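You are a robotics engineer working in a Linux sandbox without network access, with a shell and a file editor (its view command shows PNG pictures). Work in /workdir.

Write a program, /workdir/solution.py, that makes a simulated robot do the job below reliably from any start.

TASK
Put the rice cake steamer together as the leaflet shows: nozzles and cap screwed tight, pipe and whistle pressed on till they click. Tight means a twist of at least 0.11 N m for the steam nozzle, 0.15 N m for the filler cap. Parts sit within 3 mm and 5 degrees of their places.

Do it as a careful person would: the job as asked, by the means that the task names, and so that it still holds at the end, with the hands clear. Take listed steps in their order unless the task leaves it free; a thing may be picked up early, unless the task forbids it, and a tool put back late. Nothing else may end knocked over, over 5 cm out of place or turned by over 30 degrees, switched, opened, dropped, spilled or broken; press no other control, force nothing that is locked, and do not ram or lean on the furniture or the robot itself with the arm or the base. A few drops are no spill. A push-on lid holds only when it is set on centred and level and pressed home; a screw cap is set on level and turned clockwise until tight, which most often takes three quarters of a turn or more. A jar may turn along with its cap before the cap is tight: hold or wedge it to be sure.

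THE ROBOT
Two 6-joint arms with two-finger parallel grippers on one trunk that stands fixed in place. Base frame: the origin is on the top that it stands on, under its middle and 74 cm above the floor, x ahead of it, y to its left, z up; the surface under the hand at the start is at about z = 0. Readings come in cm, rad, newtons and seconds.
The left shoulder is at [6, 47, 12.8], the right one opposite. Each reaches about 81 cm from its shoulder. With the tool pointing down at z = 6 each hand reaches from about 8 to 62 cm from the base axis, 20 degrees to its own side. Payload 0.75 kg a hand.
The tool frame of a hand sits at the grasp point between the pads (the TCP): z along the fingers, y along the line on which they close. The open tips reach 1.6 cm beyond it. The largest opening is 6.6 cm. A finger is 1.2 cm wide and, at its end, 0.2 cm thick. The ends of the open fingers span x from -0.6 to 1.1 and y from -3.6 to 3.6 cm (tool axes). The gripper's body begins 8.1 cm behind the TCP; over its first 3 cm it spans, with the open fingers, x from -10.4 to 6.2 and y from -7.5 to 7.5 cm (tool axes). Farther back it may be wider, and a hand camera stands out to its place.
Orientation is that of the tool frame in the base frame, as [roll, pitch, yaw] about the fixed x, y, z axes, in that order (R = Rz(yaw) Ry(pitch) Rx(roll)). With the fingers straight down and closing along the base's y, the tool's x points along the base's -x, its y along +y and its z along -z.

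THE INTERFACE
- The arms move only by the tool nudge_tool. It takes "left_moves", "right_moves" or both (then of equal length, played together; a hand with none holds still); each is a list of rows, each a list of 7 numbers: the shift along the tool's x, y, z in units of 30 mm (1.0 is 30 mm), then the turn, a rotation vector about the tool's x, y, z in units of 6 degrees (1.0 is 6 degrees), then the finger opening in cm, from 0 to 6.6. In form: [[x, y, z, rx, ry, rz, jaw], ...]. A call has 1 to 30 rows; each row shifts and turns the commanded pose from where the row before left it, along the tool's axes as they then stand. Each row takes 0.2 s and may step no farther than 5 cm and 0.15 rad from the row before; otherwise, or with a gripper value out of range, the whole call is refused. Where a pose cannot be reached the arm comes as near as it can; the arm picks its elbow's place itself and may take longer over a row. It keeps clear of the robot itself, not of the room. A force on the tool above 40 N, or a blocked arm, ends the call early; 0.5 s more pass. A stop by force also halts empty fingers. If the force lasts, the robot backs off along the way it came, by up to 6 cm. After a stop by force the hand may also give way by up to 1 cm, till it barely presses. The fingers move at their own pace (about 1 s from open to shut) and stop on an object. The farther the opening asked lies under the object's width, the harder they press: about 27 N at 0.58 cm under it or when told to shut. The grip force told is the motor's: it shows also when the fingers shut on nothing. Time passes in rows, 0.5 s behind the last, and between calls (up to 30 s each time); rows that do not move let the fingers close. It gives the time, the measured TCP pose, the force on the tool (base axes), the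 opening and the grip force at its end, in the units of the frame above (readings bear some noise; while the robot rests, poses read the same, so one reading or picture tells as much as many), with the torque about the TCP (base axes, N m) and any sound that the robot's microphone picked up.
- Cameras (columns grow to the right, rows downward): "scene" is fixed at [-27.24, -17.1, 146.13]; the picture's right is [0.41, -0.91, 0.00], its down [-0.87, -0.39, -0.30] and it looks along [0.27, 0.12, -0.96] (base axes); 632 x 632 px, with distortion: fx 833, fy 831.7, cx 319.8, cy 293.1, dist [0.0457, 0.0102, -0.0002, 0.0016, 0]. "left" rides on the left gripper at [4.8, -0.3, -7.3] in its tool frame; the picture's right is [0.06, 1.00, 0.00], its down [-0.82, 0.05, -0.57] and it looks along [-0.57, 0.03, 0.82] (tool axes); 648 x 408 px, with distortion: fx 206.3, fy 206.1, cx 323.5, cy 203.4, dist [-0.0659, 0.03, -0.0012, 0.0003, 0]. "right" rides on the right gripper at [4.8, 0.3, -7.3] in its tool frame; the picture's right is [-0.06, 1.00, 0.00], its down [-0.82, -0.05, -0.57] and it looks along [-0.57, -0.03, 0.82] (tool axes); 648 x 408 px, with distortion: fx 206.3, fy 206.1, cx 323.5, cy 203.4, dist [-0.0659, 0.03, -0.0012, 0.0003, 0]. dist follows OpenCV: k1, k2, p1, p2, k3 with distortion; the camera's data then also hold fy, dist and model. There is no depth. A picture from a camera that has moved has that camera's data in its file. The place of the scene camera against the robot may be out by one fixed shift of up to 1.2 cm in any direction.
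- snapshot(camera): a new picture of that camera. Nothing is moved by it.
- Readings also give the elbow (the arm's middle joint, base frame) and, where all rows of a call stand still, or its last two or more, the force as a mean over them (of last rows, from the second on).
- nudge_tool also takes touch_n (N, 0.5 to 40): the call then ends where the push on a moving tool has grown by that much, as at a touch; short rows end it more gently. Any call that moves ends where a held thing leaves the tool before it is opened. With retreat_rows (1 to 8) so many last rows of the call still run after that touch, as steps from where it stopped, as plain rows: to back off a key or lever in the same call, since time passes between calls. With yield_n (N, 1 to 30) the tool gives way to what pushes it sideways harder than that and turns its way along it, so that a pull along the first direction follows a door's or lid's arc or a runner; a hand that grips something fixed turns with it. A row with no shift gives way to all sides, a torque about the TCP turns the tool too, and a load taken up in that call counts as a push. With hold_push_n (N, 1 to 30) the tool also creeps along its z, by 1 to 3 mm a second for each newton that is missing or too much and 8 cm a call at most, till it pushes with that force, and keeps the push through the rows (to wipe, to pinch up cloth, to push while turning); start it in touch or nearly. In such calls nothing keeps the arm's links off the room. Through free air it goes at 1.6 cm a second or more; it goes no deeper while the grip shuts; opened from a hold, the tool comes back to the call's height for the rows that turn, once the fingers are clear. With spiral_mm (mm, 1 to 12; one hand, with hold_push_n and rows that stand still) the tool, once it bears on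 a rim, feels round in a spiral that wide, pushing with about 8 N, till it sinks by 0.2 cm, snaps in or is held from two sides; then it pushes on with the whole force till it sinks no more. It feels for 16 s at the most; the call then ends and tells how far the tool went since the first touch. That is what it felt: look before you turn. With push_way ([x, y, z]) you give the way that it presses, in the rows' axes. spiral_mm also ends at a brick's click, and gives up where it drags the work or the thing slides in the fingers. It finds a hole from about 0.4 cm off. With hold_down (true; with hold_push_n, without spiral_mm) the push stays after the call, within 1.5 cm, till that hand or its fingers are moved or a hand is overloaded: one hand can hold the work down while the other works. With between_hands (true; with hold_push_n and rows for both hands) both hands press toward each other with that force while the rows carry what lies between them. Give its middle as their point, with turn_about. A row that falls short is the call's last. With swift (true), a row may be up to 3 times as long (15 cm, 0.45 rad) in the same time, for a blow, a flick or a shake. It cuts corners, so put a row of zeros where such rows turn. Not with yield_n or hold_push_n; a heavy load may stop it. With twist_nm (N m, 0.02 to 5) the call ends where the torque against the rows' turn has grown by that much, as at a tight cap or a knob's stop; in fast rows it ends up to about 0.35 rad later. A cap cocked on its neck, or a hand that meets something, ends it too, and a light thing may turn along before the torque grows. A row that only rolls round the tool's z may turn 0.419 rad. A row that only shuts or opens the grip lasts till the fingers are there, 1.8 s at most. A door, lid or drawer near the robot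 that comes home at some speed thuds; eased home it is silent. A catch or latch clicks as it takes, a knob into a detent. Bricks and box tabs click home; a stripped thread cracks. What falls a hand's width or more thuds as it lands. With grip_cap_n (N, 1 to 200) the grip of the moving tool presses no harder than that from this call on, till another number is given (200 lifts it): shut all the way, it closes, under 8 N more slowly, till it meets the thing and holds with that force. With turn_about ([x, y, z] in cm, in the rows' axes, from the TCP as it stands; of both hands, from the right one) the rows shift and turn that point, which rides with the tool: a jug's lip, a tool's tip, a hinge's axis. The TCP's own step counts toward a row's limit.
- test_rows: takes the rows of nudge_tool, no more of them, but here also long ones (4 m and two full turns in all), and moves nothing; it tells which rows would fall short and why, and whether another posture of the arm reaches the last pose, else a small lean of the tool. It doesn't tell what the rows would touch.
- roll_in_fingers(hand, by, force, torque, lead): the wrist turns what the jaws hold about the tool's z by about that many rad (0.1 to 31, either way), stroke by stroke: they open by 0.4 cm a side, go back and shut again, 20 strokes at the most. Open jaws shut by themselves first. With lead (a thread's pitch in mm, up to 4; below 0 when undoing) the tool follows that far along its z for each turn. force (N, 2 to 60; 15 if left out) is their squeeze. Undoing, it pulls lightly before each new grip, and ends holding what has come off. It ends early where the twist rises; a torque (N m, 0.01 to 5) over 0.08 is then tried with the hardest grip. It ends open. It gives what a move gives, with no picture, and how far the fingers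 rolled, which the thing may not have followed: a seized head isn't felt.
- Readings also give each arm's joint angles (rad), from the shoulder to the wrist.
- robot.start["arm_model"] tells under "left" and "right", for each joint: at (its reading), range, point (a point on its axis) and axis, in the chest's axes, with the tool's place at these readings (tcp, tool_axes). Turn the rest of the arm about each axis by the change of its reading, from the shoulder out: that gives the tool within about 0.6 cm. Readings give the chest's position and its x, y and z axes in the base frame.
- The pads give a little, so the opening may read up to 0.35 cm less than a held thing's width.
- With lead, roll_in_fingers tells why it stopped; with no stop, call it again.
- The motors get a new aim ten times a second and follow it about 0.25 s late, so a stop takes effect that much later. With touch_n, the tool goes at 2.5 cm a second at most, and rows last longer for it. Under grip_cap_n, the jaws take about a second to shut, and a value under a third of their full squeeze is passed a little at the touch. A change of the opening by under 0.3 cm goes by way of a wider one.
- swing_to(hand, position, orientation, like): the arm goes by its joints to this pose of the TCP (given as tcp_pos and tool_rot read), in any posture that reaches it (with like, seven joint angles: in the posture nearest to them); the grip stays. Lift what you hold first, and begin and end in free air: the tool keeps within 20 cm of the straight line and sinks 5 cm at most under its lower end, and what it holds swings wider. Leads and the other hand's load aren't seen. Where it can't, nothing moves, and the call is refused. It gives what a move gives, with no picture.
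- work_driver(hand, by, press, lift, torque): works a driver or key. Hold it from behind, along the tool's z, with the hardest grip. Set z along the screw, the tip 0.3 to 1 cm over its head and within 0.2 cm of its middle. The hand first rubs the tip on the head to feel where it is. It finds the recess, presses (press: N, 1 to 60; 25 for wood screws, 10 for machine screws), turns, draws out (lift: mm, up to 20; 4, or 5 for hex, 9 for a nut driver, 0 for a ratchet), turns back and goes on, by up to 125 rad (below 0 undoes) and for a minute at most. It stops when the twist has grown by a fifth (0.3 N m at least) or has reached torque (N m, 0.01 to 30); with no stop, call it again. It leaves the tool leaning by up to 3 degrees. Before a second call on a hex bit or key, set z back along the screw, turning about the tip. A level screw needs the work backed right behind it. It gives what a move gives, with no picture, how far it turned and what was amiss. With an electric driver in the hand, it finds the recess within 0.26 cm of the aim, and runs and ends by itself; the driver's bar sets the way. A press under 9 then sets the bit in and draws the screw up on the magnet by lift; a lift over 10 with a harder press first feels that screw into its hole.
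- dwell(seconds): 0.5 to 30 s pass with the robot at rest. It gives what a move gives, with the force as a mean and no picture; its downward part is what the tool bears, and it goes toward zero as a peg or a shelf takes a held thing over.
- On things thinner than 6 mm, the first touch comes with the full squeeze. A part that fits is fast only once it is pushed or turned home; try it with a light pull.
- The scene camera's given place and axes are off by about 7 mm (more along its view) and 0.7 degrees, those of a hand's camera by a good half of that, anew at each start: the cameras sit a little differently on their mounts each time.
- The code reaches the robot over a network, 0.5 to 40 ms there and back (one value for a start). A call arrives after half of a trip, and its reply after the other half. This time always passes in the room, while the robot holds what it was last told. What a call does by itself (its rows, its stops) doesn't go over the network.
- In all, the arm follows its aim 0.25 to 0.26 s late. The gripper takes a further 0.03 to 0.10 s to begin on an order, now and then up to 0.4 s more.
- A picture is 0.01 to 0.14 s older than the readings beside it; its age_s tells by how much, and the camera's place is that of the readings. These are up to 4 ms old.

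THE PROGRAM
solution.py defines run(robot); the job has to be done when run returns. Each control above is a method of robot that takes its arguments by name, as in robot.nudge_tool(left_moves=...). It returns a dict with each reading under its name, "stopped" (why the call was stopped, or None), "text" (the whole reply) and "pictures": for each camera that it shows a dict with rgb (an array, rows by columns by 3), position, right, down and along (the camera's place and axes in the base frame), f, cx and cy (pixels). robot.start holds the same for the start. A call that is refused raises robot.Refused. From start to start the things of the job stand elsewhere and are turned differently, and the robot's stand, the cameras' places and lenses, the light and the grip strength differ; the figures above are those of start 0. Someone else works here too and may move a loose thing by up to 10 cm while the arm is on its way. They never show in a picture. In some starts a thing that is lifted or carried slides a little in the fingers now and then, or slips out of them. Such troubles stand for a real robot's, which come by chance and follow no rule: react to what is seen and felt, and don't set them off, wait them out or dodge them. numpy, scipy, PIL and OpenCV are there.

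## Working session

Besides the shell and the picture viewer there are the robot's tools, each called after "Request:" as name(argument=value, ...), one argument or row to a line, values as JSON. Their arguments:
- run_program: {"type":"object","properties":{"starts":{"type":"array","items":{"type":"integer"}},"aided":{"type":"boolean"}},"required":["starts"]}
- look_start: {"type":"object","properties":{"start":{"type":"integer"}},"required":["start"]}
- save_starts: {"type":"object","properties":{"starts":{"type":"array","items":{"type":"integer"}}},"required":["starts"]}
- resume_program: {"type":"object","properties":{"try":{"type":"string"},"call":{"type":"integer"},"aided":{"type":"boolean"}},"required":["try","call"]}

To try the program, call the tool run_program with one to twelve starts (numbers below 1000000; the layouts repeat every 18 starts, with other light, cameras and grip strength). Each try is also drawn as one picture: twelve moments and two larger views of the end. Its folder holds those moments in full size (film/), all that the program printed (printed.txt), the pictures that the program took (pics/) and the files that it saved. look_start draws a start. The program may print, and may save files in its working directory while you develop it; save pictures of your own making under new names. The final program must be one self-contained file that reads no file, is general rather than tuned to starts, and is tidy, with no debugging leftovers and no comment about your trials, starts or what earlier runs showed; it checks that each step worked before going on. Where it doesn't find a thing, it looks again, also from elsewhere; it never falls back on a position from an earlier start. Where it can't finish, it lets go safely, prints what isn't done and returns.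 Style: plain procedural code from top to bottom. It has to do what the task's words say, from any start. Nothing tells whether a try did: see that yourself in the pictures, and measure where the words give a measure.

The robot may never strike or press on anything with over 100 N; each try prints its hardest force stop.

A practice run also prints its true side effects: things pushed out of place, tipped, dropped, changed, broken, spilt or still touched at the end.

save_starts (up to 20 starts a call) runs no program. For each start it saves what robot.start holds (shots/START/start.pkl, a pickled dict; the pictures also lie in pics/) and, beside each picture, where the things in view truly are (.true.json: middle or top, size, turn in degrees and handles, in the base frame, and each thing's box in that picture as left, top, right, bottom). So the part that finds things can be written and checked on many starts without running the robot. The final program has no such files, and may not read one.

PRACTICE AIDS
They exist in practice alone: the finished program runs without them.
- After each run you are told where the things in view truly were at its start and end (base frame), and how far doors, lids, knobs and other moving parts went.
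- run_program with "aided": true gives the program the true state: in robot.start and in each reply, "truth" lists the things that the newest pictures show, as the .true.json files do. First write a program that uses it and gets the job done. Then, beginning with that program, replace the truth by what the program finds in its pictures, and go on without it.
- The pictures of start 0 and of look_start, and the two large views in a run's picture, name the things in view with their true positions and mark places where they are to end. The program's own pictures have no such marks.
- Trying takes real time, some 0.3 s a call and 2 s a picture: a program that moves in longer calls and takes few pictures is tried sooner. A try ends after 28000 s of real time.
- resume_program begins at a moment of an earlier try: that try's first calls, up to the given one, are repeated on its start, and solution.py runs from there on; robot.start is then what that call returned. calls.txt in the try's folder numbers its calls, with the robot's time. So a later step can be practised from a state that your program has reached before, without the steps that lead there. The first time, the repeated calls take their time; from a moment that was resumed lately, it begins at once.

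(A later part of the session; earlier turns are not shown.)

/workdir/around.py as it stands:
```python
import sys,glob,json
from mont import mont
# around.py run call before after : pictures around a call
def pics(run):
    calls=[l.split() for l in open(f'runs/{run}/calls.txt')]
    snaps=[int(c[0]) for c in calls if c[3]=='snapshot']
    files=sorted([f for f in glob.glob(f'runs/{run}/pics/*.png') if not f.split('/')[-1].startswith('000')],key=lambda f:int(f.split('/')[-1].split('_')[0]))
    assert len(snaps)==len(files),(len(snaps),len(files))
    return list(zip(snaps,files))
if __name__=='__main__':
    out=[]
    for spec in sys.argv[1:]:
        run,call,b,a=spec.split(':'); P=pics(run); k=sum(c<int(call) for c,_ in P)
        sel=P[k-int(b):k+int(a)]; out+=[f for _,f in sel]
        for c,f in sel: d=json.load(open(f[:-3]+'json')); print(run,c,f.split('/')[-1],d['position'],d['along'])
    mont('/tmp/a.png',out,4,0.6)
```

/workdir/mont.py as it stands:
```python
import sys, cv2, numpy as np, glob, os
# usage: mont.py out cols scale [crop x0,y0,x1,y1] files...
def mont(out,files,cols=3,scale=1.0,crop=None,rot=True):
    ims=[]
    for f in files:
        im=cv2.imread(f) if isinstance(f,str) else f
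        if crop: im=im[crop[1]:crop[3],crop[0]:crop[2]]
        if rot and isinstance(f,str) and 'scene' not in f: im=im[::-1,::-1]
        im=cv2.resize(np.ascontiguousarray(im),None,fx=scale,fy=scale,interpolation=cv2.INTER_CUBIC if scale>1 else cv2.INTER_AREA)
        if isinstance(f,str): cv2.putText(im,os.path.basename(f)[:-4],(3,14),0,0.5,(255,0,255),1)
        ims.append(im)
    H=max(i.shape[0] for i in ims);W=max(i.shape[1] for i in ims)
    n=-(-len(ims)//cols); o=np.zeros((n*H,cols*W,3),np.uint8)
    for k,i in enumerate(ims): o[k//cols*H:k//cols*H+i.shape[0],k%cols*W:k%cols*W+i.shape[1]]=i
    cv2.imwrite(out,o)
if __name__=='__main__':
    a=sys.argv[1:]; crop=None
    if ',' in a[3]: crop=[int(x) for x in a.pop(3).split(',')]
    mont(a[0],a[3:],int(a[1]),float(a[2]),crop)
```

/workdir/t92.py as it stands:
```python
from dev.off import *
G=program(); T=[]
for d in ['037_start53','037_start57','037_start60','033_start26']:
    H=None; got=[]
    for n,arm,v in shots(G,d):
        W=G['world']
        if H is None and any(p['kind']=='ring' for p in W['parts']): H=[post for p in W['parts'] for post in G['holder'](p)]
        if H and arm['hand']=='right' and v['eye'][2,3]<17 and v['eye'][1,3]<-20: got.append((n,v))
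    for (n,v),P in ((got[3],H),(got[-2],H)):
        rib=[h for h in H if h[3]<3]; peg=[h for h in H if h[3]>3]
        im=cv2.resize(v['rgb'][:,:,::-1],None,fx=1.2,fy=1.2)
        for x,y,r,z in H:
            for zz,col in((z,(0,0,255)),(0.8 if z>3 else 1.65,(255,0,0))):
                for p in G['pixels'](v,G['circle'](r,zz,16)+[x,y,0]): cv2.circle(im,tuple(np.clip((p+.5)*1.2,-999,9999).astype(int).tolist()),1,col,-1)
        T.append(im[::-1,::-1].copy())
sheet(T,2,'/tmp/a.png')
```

View /tmp/a.png

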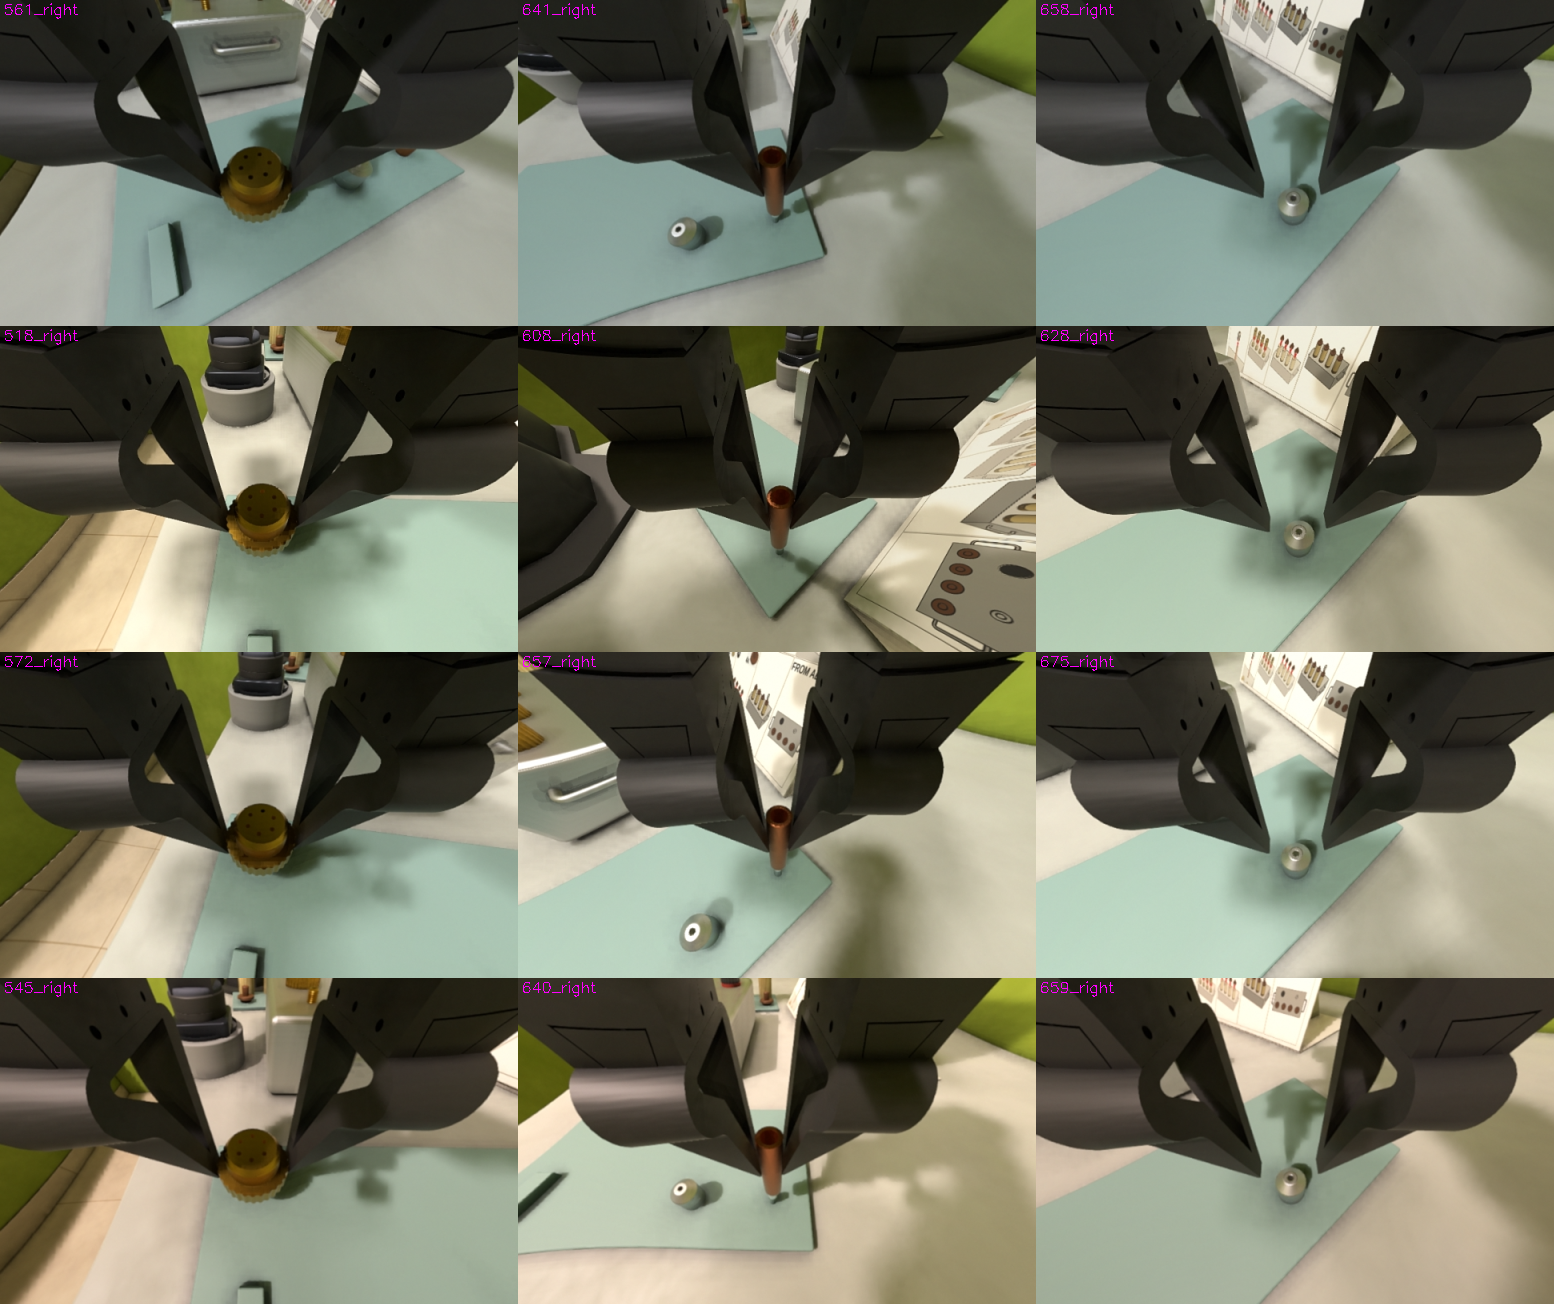

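```bash
cd /workdir && ls -d runs/037* | xargs -n1 basename | tr '\n' ' '; sed -i "s/\['037_start53','037_start57','037_start60','033_start26'\]/['037_start57','037_start62','033_start26']/" t92.py && python3 t92.py
```

```text
037_start49 037_start54 037_start55 037_start56 037_start57 037_start58 037_start59 037_start60 037_start61 037_start62 037_start63 037_start64 
```

View /tmp/a.png

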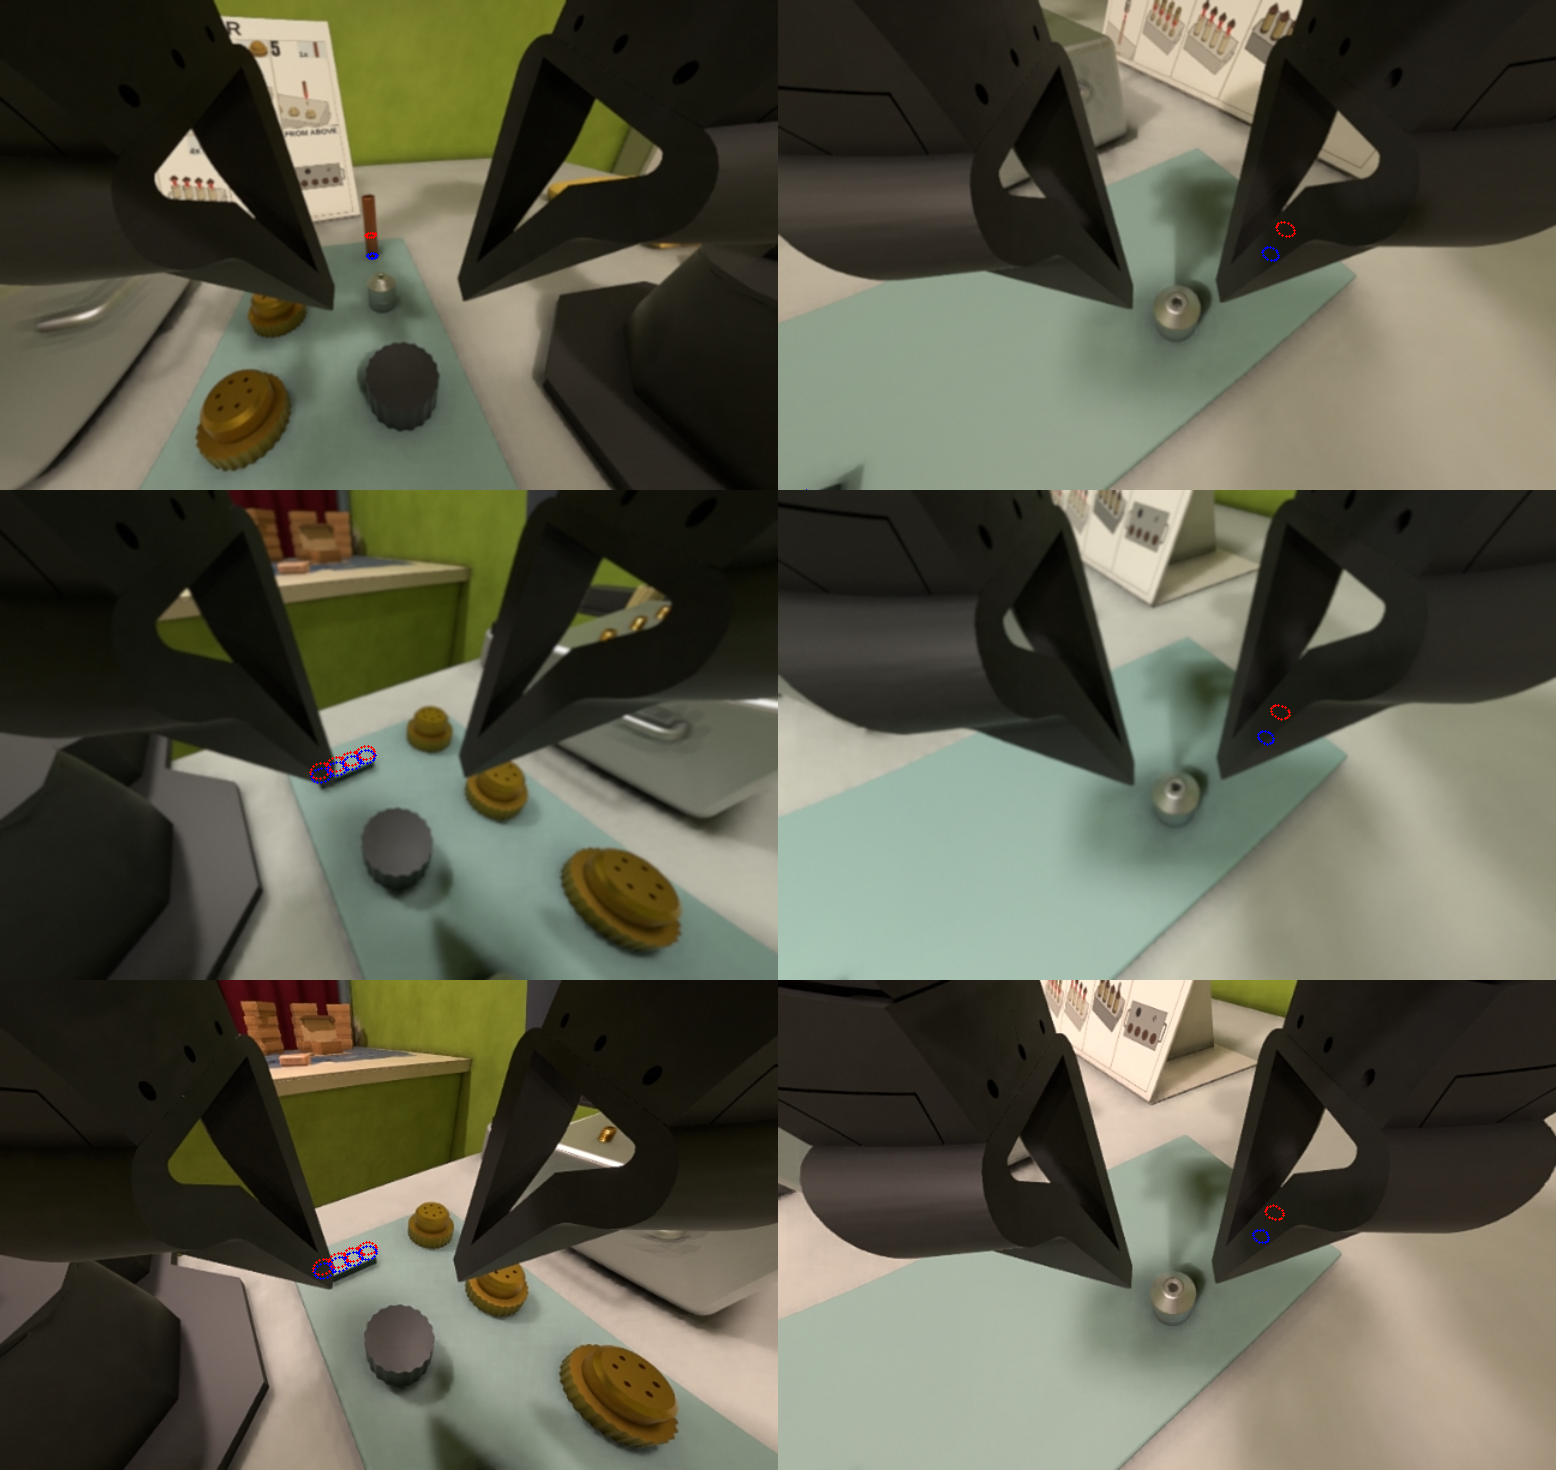

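```bash
cd /workdir && python3 final.py && cp solution.py sol_C.py && md5sum solution.py
```

```text
1674 lines; over 120: []
db25409526e8ce6a56f3a50bd02d2618  solution.py
```

Request:
run_program(
  starts=[130202,113,114,115,116,117,118,119,120,121,122,123],
)

```text
start 130202: the program ran to its end; ended at 1629 s after 888 calls; force stops 0; side effects: none; picture: runs/052_start130202/film.png
truly, at the start (base frame, cm): boiler middle [14.1, 2.0, 5.1], turned -88.0 degrees; bamboo mould middle [24.4, 32.8, 4.3], turned 89.0 degrees; mould lid middle [24.3, 24.8, 2.4], turned 89.0 degrees; bamboo mould middle [17.0, 32.9, 4.3], turned 89.0 degrees; mould lid middle [16.9, 24.9, 2.4], turned 89.0 degrees; bamboo mould middle [9.6, 33.0, 4.3], turned 89.0 degrees; mould lid middle [9.5, 25.0, 2.4], turned 89.0 degrees; bamboo mould middle [2.2, 33.1, 4.3], turned 89.0 degrees; mould lid middle [2.1, 25.1, 2.4], turned 89.0 degrees; sealing ring middle [5.4, -29.4, 1.9], turned 88.0 degrees; steam nozzle middle [27.9, -22.3, 2.1], turned 88.0 degrees; steam nozzle middle [20.5, -22.0, 2.1], turned 88.0 degrees; steam nozzle middle [13.2, -21.7, 2.1], turned 88.0 degrees; steam nozzle middle [5.8, -21.4, 2.1], turned 88.0 degrees; filler cap middle [12.8, -29.7, 1.8], turned 88.0 degrees; whistle pipe middle [27.6, -30.3, 4.1], turned 88.0 degrees
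truly, at the end (base frame, cm): boiler middle [14.1, 1.8, 5.1], turned -87.0 degrees; bamboo mould middle [11.1, -8.2, 13.1], turned 72.0 degrees; mould lid middle [11.2, -8.3, 17.4], turned 46.0 degrees; bamboo mould middle [10.9, -1.7, 13.1], turned 88.0 degrees; mould lid middle [10.8, -1.7, 17.4], turned 5.0 degrees; bamboo mould middle [10.5, 4.9, 13.1], turned 83.0 degrees; mould lid middle [10.6, 4.9, 17.4], turned 90.0 degrees; bamboo mould middle [10.3, 11.5, 13.1], turned 128.0 degrees; mould lid middle [10.4, 11.5, 17.4], turned 161.0 degrees; sealing ring middle [17.7, 8.6, 8.7], turned -51.0 degrees; steam nozzle middle [10.2, 11.6, 9.7], turned 151.0 degrees; steam nozzle middle [10.5, 5.0, 9.7], turned 106.0 degrees; steam nozzle middle [10.8, -1.6, 9.7], turned 55.0 degrees; steam nozzle middle [11.1, -8.2, 9.7], turned 40.0 degrees; filler cap middle [17.8, 8.6, 9.9], turned 7.0 degrees; whistle pipe middle [18.4, -4.6, 11.7], turned 16.0 degrees
Trouble: the right hand was stopped on its way (stopped in row 12 (right hand): the held thing left the tool; the commanded pose is now the measured one)
Trouble: the whistle is not where it was

start 113: the program ran to its end; ended at 1576 s after 965 calls; force stops 0; side effects: none; picture: runs/052_start113/film.png
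truly, at the start (base frame, cm): boiler middle [16.5, 2.5, 5.1], turned -82.0 degrees; bamboo mould middle [28.8, 34.4, 4.3], turned 92.0 degrees; mould lid middle [29.0, 26.4, 2.4], turned 92.0 degrees; bamboo mould middle [21.4, 34.2, 4.3], turned 92.0 degrees; mould lid middle [21.6, 26.2, 2.4], turned 92.0 degrees; bamboo mould middle [14.0, 33.9, 4.3], turned 92.0 degrees; mould lid middle [14.2, 25.9, 2.4], turned 92.0 degrees; bamboo mould middle [6.6, 33.7, 4.3], turned 92.0 degrees; mould lid middle [6.8, 25.7, 2.4], turned 92.0 degrees; sealing ring middle [3.7, -28.5, 1.9], turned 90.0 degrees; steam nozzle middle [25.9, -20.5, 2.1], turned 90.0 degrees; steam nozzle middle [18.5, -20.5, 2.1], turned 90.0 degrees; steam nozzle middle [11.1, -20.5, 2.1], turned 90.0 degrees; steam nozzle middle [3.7, -20.5, 2.1], turned 90.0 degrees; filler cap middle [11.1, -28.5, 1.8], turned 90.0 degrees; whistle pipe middle [25.9, -28.5, 4.1], turned 90.0 degrees
truly, at the end (base frame, cm): boiler middle [17.1, 2.1, 5.1], turned -85.0 degrees; bamboo mould middle [14.6, -8.0, 13.1], turned 80.0 degrees; mould lid middle [14.7, -8.0, 17.4], turned 50.0 degrees; bamboo mould middle [14.0, -1.4, 13.1], turned 86.0 degrees; mould lid middle [14.1, -1.4, 17.4], turned 62.0 degrees; bamboo mould middle [13.4, 5.1, 13.1], turned 85.0 degrees; mould lid middle [13.3, 5.1, 17.4], turned 97.0 degrees; bamboo mould middle [12.8, 11.6, 13.1], turned -34.0 degrees; mould lid middle [12.9, 11.6, 17.4], turned 122.0 degrees; sealing ring middle [20.4, 9.0, 8.7], turned -156.0 degrees; steam nozzle middle [12.8, 11.6, 9.7], turned 107.0 degrees; steam nozzle middle [13.4, 5.1, 9.7], turned 97.0 degrees; steam nozzle middle [14.0, -1.5, 9.7], turned 54.0 degrees; steam nozzle middle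 [14.6, -8.1, 9.7], turned 47.0 degrees; filler cap middle [20.5, 9.0, 9.9], turned 14.0 degrees; whistle pipe middle [21.6, -4.1, 11.7], turned 16.0 degrees
Trouble: the ring does not show at its place

start 114: the program ran to its end; ended at 1445 s after 802 calls; force stops 0; side effects: none; picture: runs/052_start114/film.png
truly, at the start (base frame, cm): boiler middle [16.2, -1.8, 5.1], turned -84.0 degrees; bamboo mould middle [27.7, 29.8, 4.3], turned 81.0 degrees; mould lid middle [26.4, 21.9, 2.4], turned 81.0 degrees; bamboo mould middle [20.4, 31.0, 4.3], turned 81.0 degrees; mould lid middle [19.1, 23.1, 2.4], turned 81.0 degrees; bamboo mould middle [13.1, 32.2, 4.3], turned 81.0 degrees; mould lid middle [11.8, 24.3, 2.4], turned 81.0 degrees; bamboo mould middle [5.8, 33.4, 4.3], turned 81.0 degrees; mould lid middle [4.5, 25.5, 2.4], turned 81.0 degrees; sealing ring middle [3.7, -33.5, 1.9], turned 90.0 degrees; steam nozzle middle [25.9, -25.5, 2.1], turned 90.0 degrees; steam nozzle middle [18.5, -25.5, 2.1], turned 90.0 degrees; steam nozzle middle [11.1, -25.5, 2.1], turned 90.0 degrees; steam nozzle middle [3.7, -25.5, 2.1], turned 90.0 degrees; filler cap middle [11.1, -33.5, 1.8], turned 90.0 degrees; whistle pipe middle [25.9, -33.5, 4.1], turned 90.0 degrees
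truly, at the end (base frame, cm): boiler middle [16.2, -1.9, 5.1], turned -85.0 degrees; bamboo mould middle [13.8, -12.1, 13.1], turned 38.0 degrees; mould lid middle [13.9, -12.1, 17.4], turned 39.0 degrees; bamboo mould middle [13.2, -5.6, 13.1], turned 60.0 degrees; mould lid middle [13.2, -5.5, 17.4], turned 74.0 degrees; bamboo mould middle [12.6, 1.1, 13.1], turned 111.0 degrees; mould lid middle [12.6, 1.1, 17.4], turned 105.0 degrees; bamboo mould middle [12.0, 7.6, 13.1], turned -45.0 degrees; mould lid middle [12.1, 7.5, 17.4], turned 117.0 degrees; sealing ring middle [19.6, 5.0, 8.7], turned -83.0 degrees; steam nozzle middle [12.0, 7.6, 9.7], turned 132.0 degrees; steam nozzle middle [12.6, 1.1, 9.7], turned 72.0 degrees; steam nozzle middle [13.1, -5.5, 9.7], turned 55.0 degrees; steam nozzle middle [13.7, -12.1, 9.7], turned 40.0 degrees; filler cap middle [19.6, 5.0, 9.9], turned -63.0 degrees; whistle pipe middle [20.8, -8.2, 11.7], turned 105.0 degrees
Trouble: the ring did not go home

start 115: the program ran to its end; ended at 1527 s after 926 calls; force stops 0; side effects: none; picture: runs/052_start115/film.png
truly, at the start (base frame, cm): boiler middle [14.7, 3.6, 5.1], turned -87.0 degrees; bamboo mould middle [28.2, 34.3, 4.3], turned 89.0 degrees; mould lid middle [28.1, 26.3, 2.4], turned 89.0 degrees; bamboo mould middle [20.8, 34.4, 4.3], turned 89.0 degrees; mould lid middle [20.7, 26.4, 2.4], turned 89.0 degrees; bamboo mould middle [13.4, 34.6, 4.3], turned 89.0 degrees; mould lid middle [13.3, 26.6, 2.4], turned 89.0 degrees; bamboo mould middle [6.5, 34.0, 4.3], turned 81.0 degrees; mould lid middle [5.9, 26.7, 2.4], turned 89.0 degrees; sealing ring middle [6.2, -28.5, 1.9], turned 93.0 degrees; steam nozzle middle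 [27.9, -19.2, 2.1], turned 93.0 degrees; steam nozzle middle [20.5, -19.6, 2.1], turned 93.0 degrees; steam nozzle middle [13.2, -20.1, 2.1], turned 93.0 degrees; steam nozzle middle [5.8, -20.5, 2.1], turned 93.0 degrees; filler cap middle [13.6, -28.0, 1.8], turned 93.0 degrees; whistle pipe middle [28.4, -27.2, 4.1], turned 93.0 degrees
truly, at the end (base frame, cm): boiler middle [14.6, 3.5, 5.1], turned -87.0 degrees; bamboo mould middle [11.7, -6.5, 13.1], turned 41.0 degrees; mould lid middle [11.7, -6.6, 17.4], turned 47.0 degrees; bamboo mould middle [11.3, 0.0, 13.1], turned 84.0 degrees; mould lid middle [11.2, 0.1, 17.4], turned 95.0 degrees; bamboo mould middle [11.0, 6.6, 13.1], turned 73.0 degrees; mould lid middle [10.9, 6.6, 17.4], turned 100.0 degrees; bamboo mould middle [10.5, 13.2, 13.1], turned -45.0 degrees; mould lid middle [10.5, 13.1, 17.4], turned 119.0 degrees; sealing ring middle [18.1, 10.3, 8.7], turned -148.0 degrees; steam nozzle middle [10.6, 13.2, 9.7], turned -133.0 degrees; steam nozzle middle [11.0, 6.6, 9.7], turned 121.0 degrees; steam nozzle middle [11.4, 0.1, 9.7], turned 75.0 degrees; steam nozzle middle [11.7, -6.5, 9.7], turned 58.0 degrees; filler cap middle [18.2, 10.4, 9.9], turned 16.0 degrees; whistle pipe middle [18.9, -2.8, 11.7], turned 9.0 degrees
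Trouble: the nozzle is not where it was

start 116: the program ran to its end; ended at 1632 s after 876 calls; force stops 0; side effects: none; picture: runs/052_start116/film.png
truly, at the start (base frame, cm): boiler middle [14.1, 2.0, 5.1], turned -88.0 degrees; bamboo mould middle [24.4, 32.8, 4.3], turned 89.0 degrees; mould lid middle [24.3, 24.8, 2.4], turned 89.0 degrees; bamboo mould middle [17.0, 32.9, 4.3], turned 89.0 degrees; mould lid middle [16.9, 24.9, 2.4], turned 89.0 degrees; bamboo mould middle [9.6, 33.0, 4.3], turned 89.0 degrees; mould lid middle [9.5, 25.0, 2.4], turned 89.0 degrees; bamboo mould middle [2.2, 33.1, 4.3], turned 89.0 degrees; mould lid middle [2.1, 25.1, 2.4], turned 89.0 degrees; sealing ring middle [5.4, -29.4, 1.9], turned 88.0 degrees; steam nozzle middle [27.9, -22.3, 2.1], turned 88.0 degrees; steam nozzle middle [20.5, -22.0, 2.1], turned 88.0 degrees; steam nozzle middle [13.1, -21.7, 2.1], turned 88.0 degrees; steam nozzle middle [5.8, -21.4, 2.1], turned 88.0 degrees; filler cap middle [12.8, -29.7, 1.8], turned 88.0 degrees; whistle pipe middle [27.6, -30.3, 4.1], turned 88.0 degrees
truly, at the end (base frame, cm): boiler middle [14.4, 1.5, 5.1], turned -90.0 degrees; bamboo mould middle [11.0, -8.4, 13.1], turned -8.0 degrees; mould lid middle [11.0, -8.5, 17.4], turned 53.0 degrees; bamboo mould middle [11.0, -1.8, 13.1], turned -170.0 degrees; mould lid middle [11.1, -1.8, 17.4], turned 65.0 degrees; bamboo mould middle [11.0, 4.8, 13.1], turned 113.0 degrees; mould lid middle [11.0, 4.9, 17.4], turned 120.0 degrees; bamboo mould middle [11.0, 11.4, 13.1], turned 157.0 degrees; mould lid middle [11.0, 11.3, 17.4], turned 156.0 degrees; sealing ring middle [18.3, 8.1, 8.7], turned -53.0 degrees; steam nozzle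 middle [10.9, 11.4, 9.7], turned 151.0 degrees; steam nozzle middle [11.0, 4.8, 9.7], turned 55.0 degrees; steam nozzle middle [11.0, -1.8, 9.7], turned 46.0 degrees; steam nozzle middle [11.0, -8.4, 9.7], turned 40.0 degrees; filler cap middle [18.3, 8.1, 9.9], turned 11.0 degrees; whistle pipe middle [18.4, -5.1, 11.7], turned 10.0 degrees
Trouble: the right hand was stopped on its way (stopped in row 6 (right hand): the held thing left the tool; the commanded pose is now the measured one)

start 117: the program ran to its end; ended at 1516 s after 798 calls; force stops 0; side effects: none; picture: runs/052_start117/film.png
truly, at the start (base frame, cm): boiler middle [17.3, 3.0, 5.1], turned -93.0 degrees; bamboo mould middle [26.1, 35.7, 4.3], turned 89.0 degrees; mould lid middle [26.0, 27.7, 2.4], turned 89.0 degrees; bamboo mould middle [18.7, 35.8, 4.3], turned 89.0 degrees; mould lid middle [18.6, 27.8, 2.4], turned 89.0 degrees; bamboo mould middle [11.6, 35.5, 4.3], turned 82.0 degrees; mould lid middle [11.2, 27.9, 2.4], turned 89.0 degrees; bamboo mould middle [4.0, 32.1, 4.3], turned 107.0 degrees; mould lid middle [3.8, 28.0, 2.4], turned 89.0 degrees; sealing ring middle [4.5, -30.1, 1.9], turned 91.0 degrees; steam nozzle middle [26.6, -21.7, 2.1], turned 91.0 degrees; steam nozzle middle [19.2, -21.8, 2.1], turned 91.0 degrees; steam nozzle middle [11.8, -22.0, 2.1], turned 91.0 degrees; steam nozzle middle [4.4, -22.1, 2.1], turned 91.0 degrees; filler cap middle [11.9, -30.0, 1.8], turned 91.0 degrees; whistle pipe middle [26.7, -29.7, 4.1], turned 91.0 degrees
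truly, at the end (base frame, cm): boiler middle [17.3, 2.9, 5.1], turned -93.0 degrees; bamboo mould middle [13.4, -6.8, 13.1], turned 35.0 degrees; mould lid middle [13.5, -6.9, 17.4], turned 53.0 degrees; bamboo mould middle [13.7, -0.2, 13.1], turned 80.0 degrees; mould lid middle [13.8, -0.2, 17.4], turned 107.0 degrees; bamboo mould middle [14.1, 6.4, 13.1], turned 82.0 degrees; mould lid middle [14.1, 6.4, 17.4], turned 102.0 degrees; bamboo mould middle [14.3, 12.9, 13.1], turned 143.0 degrees; mould lid middle [14.2, 12.8, 17.4], turned 125.0 degrees; sealing ring middle [21.5, 9.3, 8.7], turned -153.0 degrees; steam nozzle middle [14.3, 12.9, 9.7], turned 155.0 degrees; steam nozzle middle [14.1, 6.3, 9.7], turned 122.0 degrees; steam nozzle middle [13.8, -0.3, 9.7], turned 49.0 degrees; steam nozzle middle [13.5, -6.9, 9.7], turned 44.0 degrees; filler cap middle [21.6, 9.3, 9.9], turned 164.0 degrees; whistle pipe middle [21.0, -3.9, 11.7], turned 109.0 degrees

start 118: the program ran to its end; ended at 1483 s after 826 calls; force stops 0; side effects: none; picture: runs/052_start118/film.png
truly, at the start (base frame, cm): boiler middle [16.8, 2.5, 5.1], turned -89.0 degrees; bamboo mould middle [28.3, 35.7, 4.3], turned 89.0 degrees; mould lid middle [28.2, 27.7, 2.4], turned 89.0 degrees; bamboo mould middle [20.9, 35.8, 4.3], turned 89.0 degrees; mould lid middle [20.8, 27.8, 2.4], turned 89.0 degrees; bamboo mould middle [13.5, 35.9, 4.3], turned 89.0 degrees; mould lid middle [13.4, 27.9, 2.4], turned 89.0 degrees; bamboo mould middle [8.5, 32.4, 4.3], turned 84.0 degrees; mould lid middle [6.0, 28.0, 2.4], turned 89.0 degrees; sealing ring middle [5.8, -29.9, 1.9], turned 92.0 degrees; steam nozzle middle [27.6, -20.9, 2.1], turned 92.0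 degrees; steam nozzle middle [20.2, -21.2, 2.1], turned 92.0 degrees; steam nozzle middle [12.8, -21.5, 2.1], turned 92.0 degrees; steam nozzle middle [5.4, -21.9, 2.1], turned 92.0 degrees; filler cap middle [13.2, -29.5, 1.8], turned 92.0 degrees; whistle pipe middle [27.9, -28.9, 4.1], turned 92.0 degrees
truly, at the end (base frame, cm): boiler middle [16.8, 2.5, 5.1], turned -89.0 degrees; bamboo mould middle [13.5, -7.4, 13.1], turned 71.0 degrees; mould lid middle [13.5, -7.4, 17.4], turned 48.0 degrees; bamboo mould middle [13.4, -0.8, 13.1], turned 174.0 degrees; mould lid middle [13.3, -0.9, 17.4], turned 114.0 degrees; bamboo mould middle [13.2, 5.8, 13.1], turned -171.0 degrees; mould lid middle [13.2, 5.7, 17.4], turned 95.0 degrees; bamboo mould middle [13.1, 12.3, 13.1], turned 128.0 degrees; mould lid middle [13.1, 12.4, 17.4], turned 120.0 degrees; sealing ring middle [20.6, 9.2, 8.7], turned -57.0 degrees; steam nozzle middle [13.1, 12.4, 9.7], turned 162.0 degrees; steam nozzle middle [13.3, 5.8, 9.7], turned 129.0 degrees; steam nozzle middle [13.4, -0.8, 9.7], turned 51.0 degrees; steam nozzle middle [13.6, -7.4, 9.7], turned 64.0 degrees; filler cap middle [20.6, 9.2, 9.9], turned 19.0 degrees; whistle pipe middle [20.9, -4.0, 11.7], turned 75.0 degrees
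Trouble: the nozzle is not where it was

start 119: the program ran to its end; ended at 1452 s after 802 calls; force stops 0; side effects: none; picture: runs/052_start119/film.png
truly, at the start (base frame, cm): boiler middle [16.3, -1.3, 5.1], turned -94.0 degrees; bamboo mould middle [28.2, 30.6, 4.3], turned 82.0 degrees; mould lid middle [27.0, 22.6, 2.4], turned 82.0 degrees; bamboo mould middle [20.8, 31.6, 4.3], turned 82.0 degrees; mould lid middle [19.7, 23.7, 2.4], turned 82.0 degrees; bamboo mould middle [13.5, 32.6, 4.3], turned 82.0 degrees; mould lid middle [12.4, 24.7, 2.4], turned 82.0 degrees; bamboo mould middle [6.2, 33.7, 4.3], turned 82.0 degrees; mould lid middle [5.1, 25.8, 2.4], turned 82.0 degrees; sealing ring middle [6.3, -34.1, 1.9], turned 91.0 degrees; steam nozzle middle [28.3, -25.7, 2.1], turned 91.0 degrees; steam nozzle middle [20.9, -25.8, 2.1], turned 91.0 degrees; steam nozzle middle [13.5, -26.0, 2.1], turned 91.0 degrees; steam nozzle middle [6.1, -26.1, 2.1], turned 91.0 degrees; filler cap middle [13.7, -34.0, 1.8], turned 91.0 degrees; whistle pipe middle [28.4, -33.7, 4.1], turned 91.0 degrees
truly, at the end (base frame, cm): boiler middle [16.2, -1.8, 5.1], turned -95.0 degrees; bamboo mould middle [12.1, -11.5, 13.1], turned 15.0 degrees; mould lid middle [12.1, -11.5, 17.4], turned 34.0 degrees; bamboo mould middle [12.6, -4.9, 13.1], turned 83.0 degrees; mould lid middle [12.7, -5.0, 17.4], turned 58.0 degrees; bamboo mould middle [13.1, 1.8, 13.1], turned -154.0 degrees; mould lid middle [13.1, 1.7, 17.4], turned 76.0 degrees; bamboo mould middle [13.6, 8.4, 13.1], turned -146.0 degrees; mould lid middle [13.6, 8.3, 17.4], turned 148.0 degrees; sealing ring middle [20.7, 4.4, 8.7], turned 168.0 degrees; steam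 nozzle middle [13.6, 8.3, 9.7], turned 116.0 degrees; steam nozzle middle [13.1, 1.7, 9.7], turned 68.0 degrees; steam nozzle middle [12.6, -4.9, 9.7], turned 109.0 degrees; steam nozzle middle [12.0, -11.4, 9.7], turned 43.0 degrees; filler cap middle [20.7, 4.4, 9.9], turned -64.0 degrees; whistle pipe middle [19.7, -8.7, 11.7], turned 12.0 degrees

start 120: the program ran to its end; ended at 1474 s after 862 calls; force stops 0; side effects: none; picture: runs/052_start120/film.png
truly, at the start (base frame, cm): boiler middle [17.5, -3.3, 5.1], turned -91.0 degrees; bamboo mould middle [24.3, 31.2, 4.3], turned 86.0 degrees; mould lid middle [23.7, 23.2, 2.4], turned 86.0 degrees; bamboo mould middle [16.9, 31.7, 4.3], turned 86.0 degrees; mould lid middle [16.4, 23.7, 2.4], turned 86.0 degrees; bamboo mould middle [9.5, 32.2, 4.3], turned 86.0 degrees; mould lid middle [9.0, 24.2, 2.4], turned 86.0 degrees; bamboo mould middle [2.1, 32.6, 4.3], turned 86.0 degrees; mould lid middle [1.6, 24.7, 2.4], turned 86.0 degrees; sealing ring middle [4.1, -34.1, 1.9], turned 92.0 degrees; steam nozzle middle [26.0, -25.5, 2.1], turned 92.0 degrees; steam nozzle middle [18.6, -25.7, 2.1], turned 92.0 degrees; steam nozzle middle [11.2, -25.9, 2.1], turned 92.0 degrees; steam nozzle middle [3.8, -26.1, 2.1], turned 92.0 degrees; filler cap middle [11.5, -33.9, 1.8], turned 92.0 degrees; whistle pipe middle [26.2, -33.5, 4.1], turned 92.0 degrees
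truly, at the end (base frame, cm): boiler middle [17.6, -4.1, 5.1], turned -91.0 degrees; bamboo mould middle [13.9, -13.9, 13.1], turned -52.0 degrees; mould lid middle [14.0, -14.0, 17.4], turned 60.0 degrees; bamboo mould middle [14.2, -7.4, 13.1], turned 0.0 degrees; mould lid middle [14.3, -7.3, 17.4], turned 69.0 degrees; bamboo mould middle [14.3, -0.8, 13.1], turned -166.0 degrees; mould lid middle [14.4, -0.7, 17.4], turned 93.0 degrees; bamboo mould middle [14.5, 5.8, 13.1], turned -125.0 degrees; mould lid middle [14.5, 5.9, 17.4], turned 153.0 degrees; sealing ring middle [21.7, 2.4, 8.7], turned 145.0 degrees; steam nozzle middle [14.5, 5.9, 9.7], turned 112.0 degrees; steam nozzle middle [14.3, -0.7, 9.7], turned 51.0 degrees; steam nozzle middle [14.2, -7.3, 9.7], turned 36.0 degrees; steam nozzle middle [14.0, -13.9, 9.7], turned 29.0 degrees; filler cap middle [21.8, 2.4, 9.9], turned -126.0 degrees; whistle pipe middle [21.5, -10.7, 11.7], turned 12.0 degrees

start 121: the program ran to its end; ended at 1447 s after 792 calls; force stops 0; side effects: none; picture: runs/052_start121/film.png
truly, at the start (base frame, cm): boiler middle [16.2, 3.9, 5.1], turned -95.0 degrees; bamboo mould middle [27.3, 35.9, 4.3], turned 92.0 degrees; mould lid middle [27.6, 27.9, 2.4], turned 92.0 degrees; bamboo mould middle [19.9, 35.6, 4.3], turned 92.0 degrees; mould lid middle [20.2, 27.6, 2.4], turned 92.0 degrees; bamboo mould middle [12.5, 35.3, 4.3], turned 92.0 degrees; mould lid middle [12.8, 27.4, 2.4], turned 92.0 degrees; bamboo mould middle [5.7, 33.8, 4.3], turned 78.0 degrees; mould lid middle [5.4, 27.1, 2.4], turned 92.0 degrees; sealing ring middle [5.1, -28.5, 1.9], turned 86.0 degrees; steam nozzle middle [27.8, -22.0, 2.1], turned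 86.0 degrees; steam nozzle middle [20.4, -21.5, 2.1], turned 86.0 degrees; steam nozzle middle [5.6, -20.5, 2.1], turned 86.0 degrees; filler cap middle [12.5, -29.0, 1.8], turned 86.0 degrees; whistle pipe middle [27.2, -30.0, 4.1], turned 86.0 degrees; whistle middle [19.9, -29.5, 2.2], turned 86.0 degrees
truly, at the end (base frame, cm): boiler middle [16.4, 4.1, 5.1], turned -95.0 degrees; bamboo mould middle [12.0, -5.4, 13.1], turned 38.0 degrees; mould lid middle [12.0, -5.3, 17.4], turned 51.0 degrees; bamboo mould middle [12.7, 1.2, 13.1], turned 57.0 degrees; mould lid middle [12.7, 1.3, 17.4], turned 74.0 degrees; bamboo mould middle [13.2, 7.7, 13.1], turned 93.0 degrees; mould lid middle [13.2, 7.8, 17.4], turned 74.0 degrees; bamboo mould middle [13.8, 14.3, 13.1], turned 99.0 degrees; mould lid middle [13.8, 14.4, 17.4], turned 116.0 degrees; sealing ring middle [20.9, 10.3, 8.7], turned -149.0 degrees; steam nozzle middle [13.8, 14.3, 9.7], turned 163.0 degrees; steam nozzle middle [13.3, 7.7, 9.7], turned 78.0 degrees; steam nozzle middle [12.7, 1.1, 9.7], turned 30.0 degrees; steam nozzle middle [12.1, -5.4, 9.7], turned 32.0 degrees; filler cap middle [20.9, 10.3, 9.9], turned 155.0 degrees; whistle pipe middle [19.8, -2.8, 11.7], turned 67.0 degrees

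start 122: the program ran to its end; ended at 1460 s after 794 calls; force stops 0; side effects: none; picture: runs/052_start122/film.png
truly, at the start (base frame, cm): boiler middle [14.0, 2.2, 5.1], turned -89.0 degrees; bamboo mould middle [24.0, 34.7, 4.3], turned 94.0 degrees; mould lid middle [24.5, 26.7, 2.4], turned 94.0 degrees; bamboo mould middle [16.6, 34.2, 4.3], turned 94.0 degrees; mould lid middle [17.1, 26.2, 2.4], turned 94.0 degrees; bamboo mould middle [9.2, 33.7, 4.3], turned 94.0 degrees; mould lid middle [9.8, 25.7, 2.4], turned 94.0 degrees; bamboo mould middle [1.8, 33.2, 4.3], turned 94.0 degrees; mould lid middle [2.4, 25.2, 2.4], turned 94.0 degrees; sealing ring middle [6.2, -28.0, 1.9], turned 90.0 degrees; steam nozzle middle [28.4, -20.0, 2.1], turned 90.0 degrees; steam nozzle middle [21.0, -20.0, 2.1], turned 90.0 degrees; steam nozzle middle [13.6, -20.0, 2.1], turned 90.0 degrees; steam nozzle middle [6.2, -20.0, 2.1], turned 90.0 degrees; filler cap middle [13.6, -28.0, 1.8], turned 90.0 degrees; whistle pipe middle [28.4, -28.0, 4.1], turned 90.0 degrees
truly, at the end (base frame, cm): boiler middle [14.3, 2.3, 5.1], turned -90.0 degrees; bamboo mould middle [10.8, -7.6, 13.1], turned 60.0 degrees; mould lid middle [10.8, -7.6, 17.4], turned 45.0 degrees; bamboo mould middle [10.8, -1.0, 13.1], turned 94.0 degrees; mould lid middle [10.8, -1.1, 17.4], turned 9.0 degrees; bamboo mould middle [10.8, 5.6, 13.1], turned 112.0 degrees; mould lid middle [10.8, 5.5, 17.4], turned 88.0 degrees; bamboo mould middle [10.9, 12.1, 13.1], turned 160.0 degrees; mould lid middle [10.8, 12.1, 17.4], turned 130.0 degrees; sealing ring middle [18.2, 8.9, 8.7], turned 32.0 degrees; steam nozzle middle [10.9, 12.2, 9.7], turned 121.0 degrees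; steam nozzle middle [10.9, 5.6, 9.7], turned 146.0 degrees; steam nozzle middle [10.9, -1.0, 9.7], turned 34.0 degrees; steam nozzle middle [10.9, -7.6, 9.7], turned 42.0 degrees; filler cap middle [18.3, 8.9, 9.9], turned 87.0 degrees; whistle pipe middle [18.3, -4.3, 11.7], turned 15.0 degrees

start 123: the program ran to its end; ended at 1655 s after 951 calls; force stops 0; side effects: none; picture: runs/052_start123/film.png
truly, at the start (base frame, cm): boiler middle [16.1, 3.4, 5.1], turned -100.0 degrees; bamboo mould middle [27.2, 36.0, 4.3], turned 91.0 degrees; mould lid middle [27.3, 28.0, 2.4], turned 91.0 degrees; bamboo mould middle [19.8, 35.9, 4.3], turned 91.0 degrees; mould lid middle [19.9, 27.9, 2.4], turned 91.0 degrees; bamboo mould middle [12.4, 35.8, 4.3], turned 91.0 degrees; mould lid middle [12.5, 27.8, 2.4], turned 91.0 degrees; bamboo mould middle [6.2, 32.8, 4.3], turned 69.0 degrees; mould lid middle [5.1, 27.6, 2.4], turned 91.0 degrees; sealing ring middle [4.4, -28.4, 1.9], turned 87.0 degrees; steam nozzle middle [26.9, -21.5, 2.1], turned 87.0 degrees; steam nozzle middle [19.5, -21.1, 2.1], turned 87.0 degrees; steam nozzle middle [12.1, -20.8, 2.1], turned 87.0 degrees; steam nozzle middle [4.7, -20.4, 2.1], turned 87.0 degrees; filler cap middle [11.8, -28.8, 1.8], turned 87.0 degrees; whistle pipe middle [26.5, -29.5, 4.1], turned 87.0 degrees
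truly, at the end (base frame, cm): boiler middle [16.4, 2.9, 5.1], turned -100.0 degrees; bamboo mould middle [11.4, -6.2, 13.1], turned 22.0 degrees; mould lid middle [11.4, -6.1, 17.4], turned 67.0 degrees; bamboo mould middle [12.5, 0.3, 13.1], turned 166.0 degrees; mould lid middle [12.5, 0.3, 17.4], turned 91.0 degrees; bamboo mould middle [13.5, 6.7, 13.1], turned -154.0 degrees; mould lid middle [13.5, 6.8, 17.4], turned 92.0 degrees; bamboo mould middle [14.7, 13.2, 13.1], turned -159.0 degrees; mould lid middle [14.8, 13.3, 17.4], turned 109.0 degrees; sealing ring middle [21.5, 8.7, 8.7], turned -57.0 degrees; steam nozzle middle [14.7, 13.3, 9.7], turned 159.0 degrees; steam nozzle middle [13.6, 6.8, 9.7], turned 80.0 degrees; steam nozzle middle [12.5, 0.3, 9.7], turned 95.0 degrees; steam nozzle middle [11.3, -6.2, 9.7], turned 75.0 degrees; filler cap middle [21.4, 8.8, 9.9], turned -8.0 degrees; whistle pipe middle [19.2, -4.2, 11.7], turned 93.0 degrees
Trouble: the hand does not get to its place
Trouble: the left hand was stopped on its way (stopped in row 6 (left hand): the held thing left the tool; the commanded pose is now the measured one)
Trouble: the left hand was stopped on its way (stopped in row 6 (left hand): the held thing left the tool; the commanded pose is now the measured one)
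```

```bash
cd /workdir; python3 ends.py 052; cat ends.py; for s in 113 114 123; do echo == $s; awk '{print $4}' runs/052_start$s/calls.txt | cut -c1 | tr -d '\n' | sed 's/n/./g' | fold -w 200; echo; grep -n swing_to runs/052_start$s/calls.txt | cut -d: -f1 | tr '\n' ' '; done
```

```text
import sys,glob,cv2,numpy as np
from mont import mont
from around import pics
ims=[]
for d in sorted(glob.glob('runs/%s_start*'%sys.argv[1]),key=lambda d:int(d.split('start')[1])):
    P=pics(d[5:])
    im=np.ascontiguousarray(cv2.imread(P[-2][1])[::-1,::-1][130:408,170:480])
    c=cv2.resize(im,None,fx=1.35,fy=1.35,interpolation=cv2.INTER_CUBIC)
    cv2.putText(c,d.split('_')[1],(3,16),0,0.6,(255,0,255),2); ims.append(c)
mont('/tmp/ends.png',ims,4,1.0)
== 113
s.s...s.s.s.s.s.s.s.s.s.s.s..s.s.s.s.s.s.s.s.s.s.s.t.st.st.st.st.sttttt..s..s....st.s...s..ss.s..s.t.st.st.st.st.st.s..t.st.st.stttt..s...s....st.s...s..s..s.ttt.s....s......s.......s......s.......s..
.....s......ss...........t..s..s...st.s....s..s..s.ttt.s......s.......s.......s......s.......s.....s.....ss..............t..s..s.....st.s.....s..s..s.ttt.s.....s.......s......s.....s......s.......ss..
............t..s...s....st.s.......s..s..st.s.....s.......s.....s.......s.....s.......s.....ss.................t.s.s...st.s....s..s..st.s......s......s.......s......s.....s.......ss...................
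t.s.s.....st.s....s.....t.s.s.....st.s....s....t..s.s....st.s.....s.s..st.s....s....st.s....s.s..st.s.s....st.s....s.s..sttttttttttttttttttttttttttttttttttttttttttttttttttttttttttttttttttttttttttttttt
ttttttttttttttttttttttttttttttttt.s..s....st.st..s...s.s..st..s.s.....st.s.....s.s..st.s..s...st.s....s.s..st.s.s.....st.s...s.s..st.s..s......st.s....s.s..st.st.s..
1 3 92 213 306 397 493 580 == 114
s.s...s.s.s.s.s.s.s.s.s.s.s..s.s.s.s.s.s.s.s.s.s.stttt..s.s.....st.s....s..s..t.s....s..s..sttttttt.s.s...st.s...s..s..s.tt.s.....ss......ss......ss......ss.....ss.....................................
ss.........t..s.s...st.s......s..s..s.tttt.s....s.....s......s......s.....s..........ss..............t..s...s...st.s....s..s..sttt.s......s.......s.....s......s......s.....s......ss.............t.s.s.
...st.s..s..s..stt.s....s.....s.......s.......s.......s.....ss..........t.s.s.....st.s..s..s..stt.s.....s.....s......s........s........s.....s......ss...........t.s.s...st.s...s.....t.s.s...st.s...s..
..t..s..s...st.s...s.s..st.s.s....st.s....s.s..st.s.s...st.st.s....s.s..st.s.s...st.st.st..s...s.s..st..s.s....st.s....s.s..st.s.s...st.s....s.s..st.s..s...st.s.....s.s..st.s..s...st.s....s.s..st.st.s
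..
1 3 131 139 147 155 162 201 286 380 461 549 == 123
s.s...s.s.s.s.s.s.s.s.s.s.s..s.s.s.s.s.s.s.s.s.s.s.t.st.st.st.st.sttttt...s.s....st.s...s..s..stt.s.s...st.s....s..s..s.ttt.s....s.....s.......s.......s........s.......s....ss............t..s..s....st
.s....s..s..s.tt.s.......s.....s.......s......s........s......ss....................t..s.s....st.s....s..s..s.t.s.......s.......s.......s......s.......s.......s......ss.................t..s..s....st.s
.....s..s..stttt.s.....s.....s......s.......s.......s.......ss.............t.s.s...st.s...s..s..stttt.s....s......s........s......s.......s.......ss.............t.s.s....st.s......t.s.........s..s..t.
s...s.....st.s...s..ss...t..s.s...st.s....s.s..st.s..s....s...t.st.st.st.st.st.st.st..st.st.st.st.st.s..s.....st.st.s....s.s..stttttttt.s.s....s...t.st.st.st.st.st.st.st.st.st.st.st.st.stttttt.s.s....
st.st.st.s....s.s..st.s..s...st.st.st.s....s.s..st.s.s...st.s......s.s..st.s..s...st.s...s.s..st.s.s....st.s....s.s..st.s.s.....st.s.....s.s..st.st.s..
1 3 174 263 367 461 547 596 621 659 744 
```

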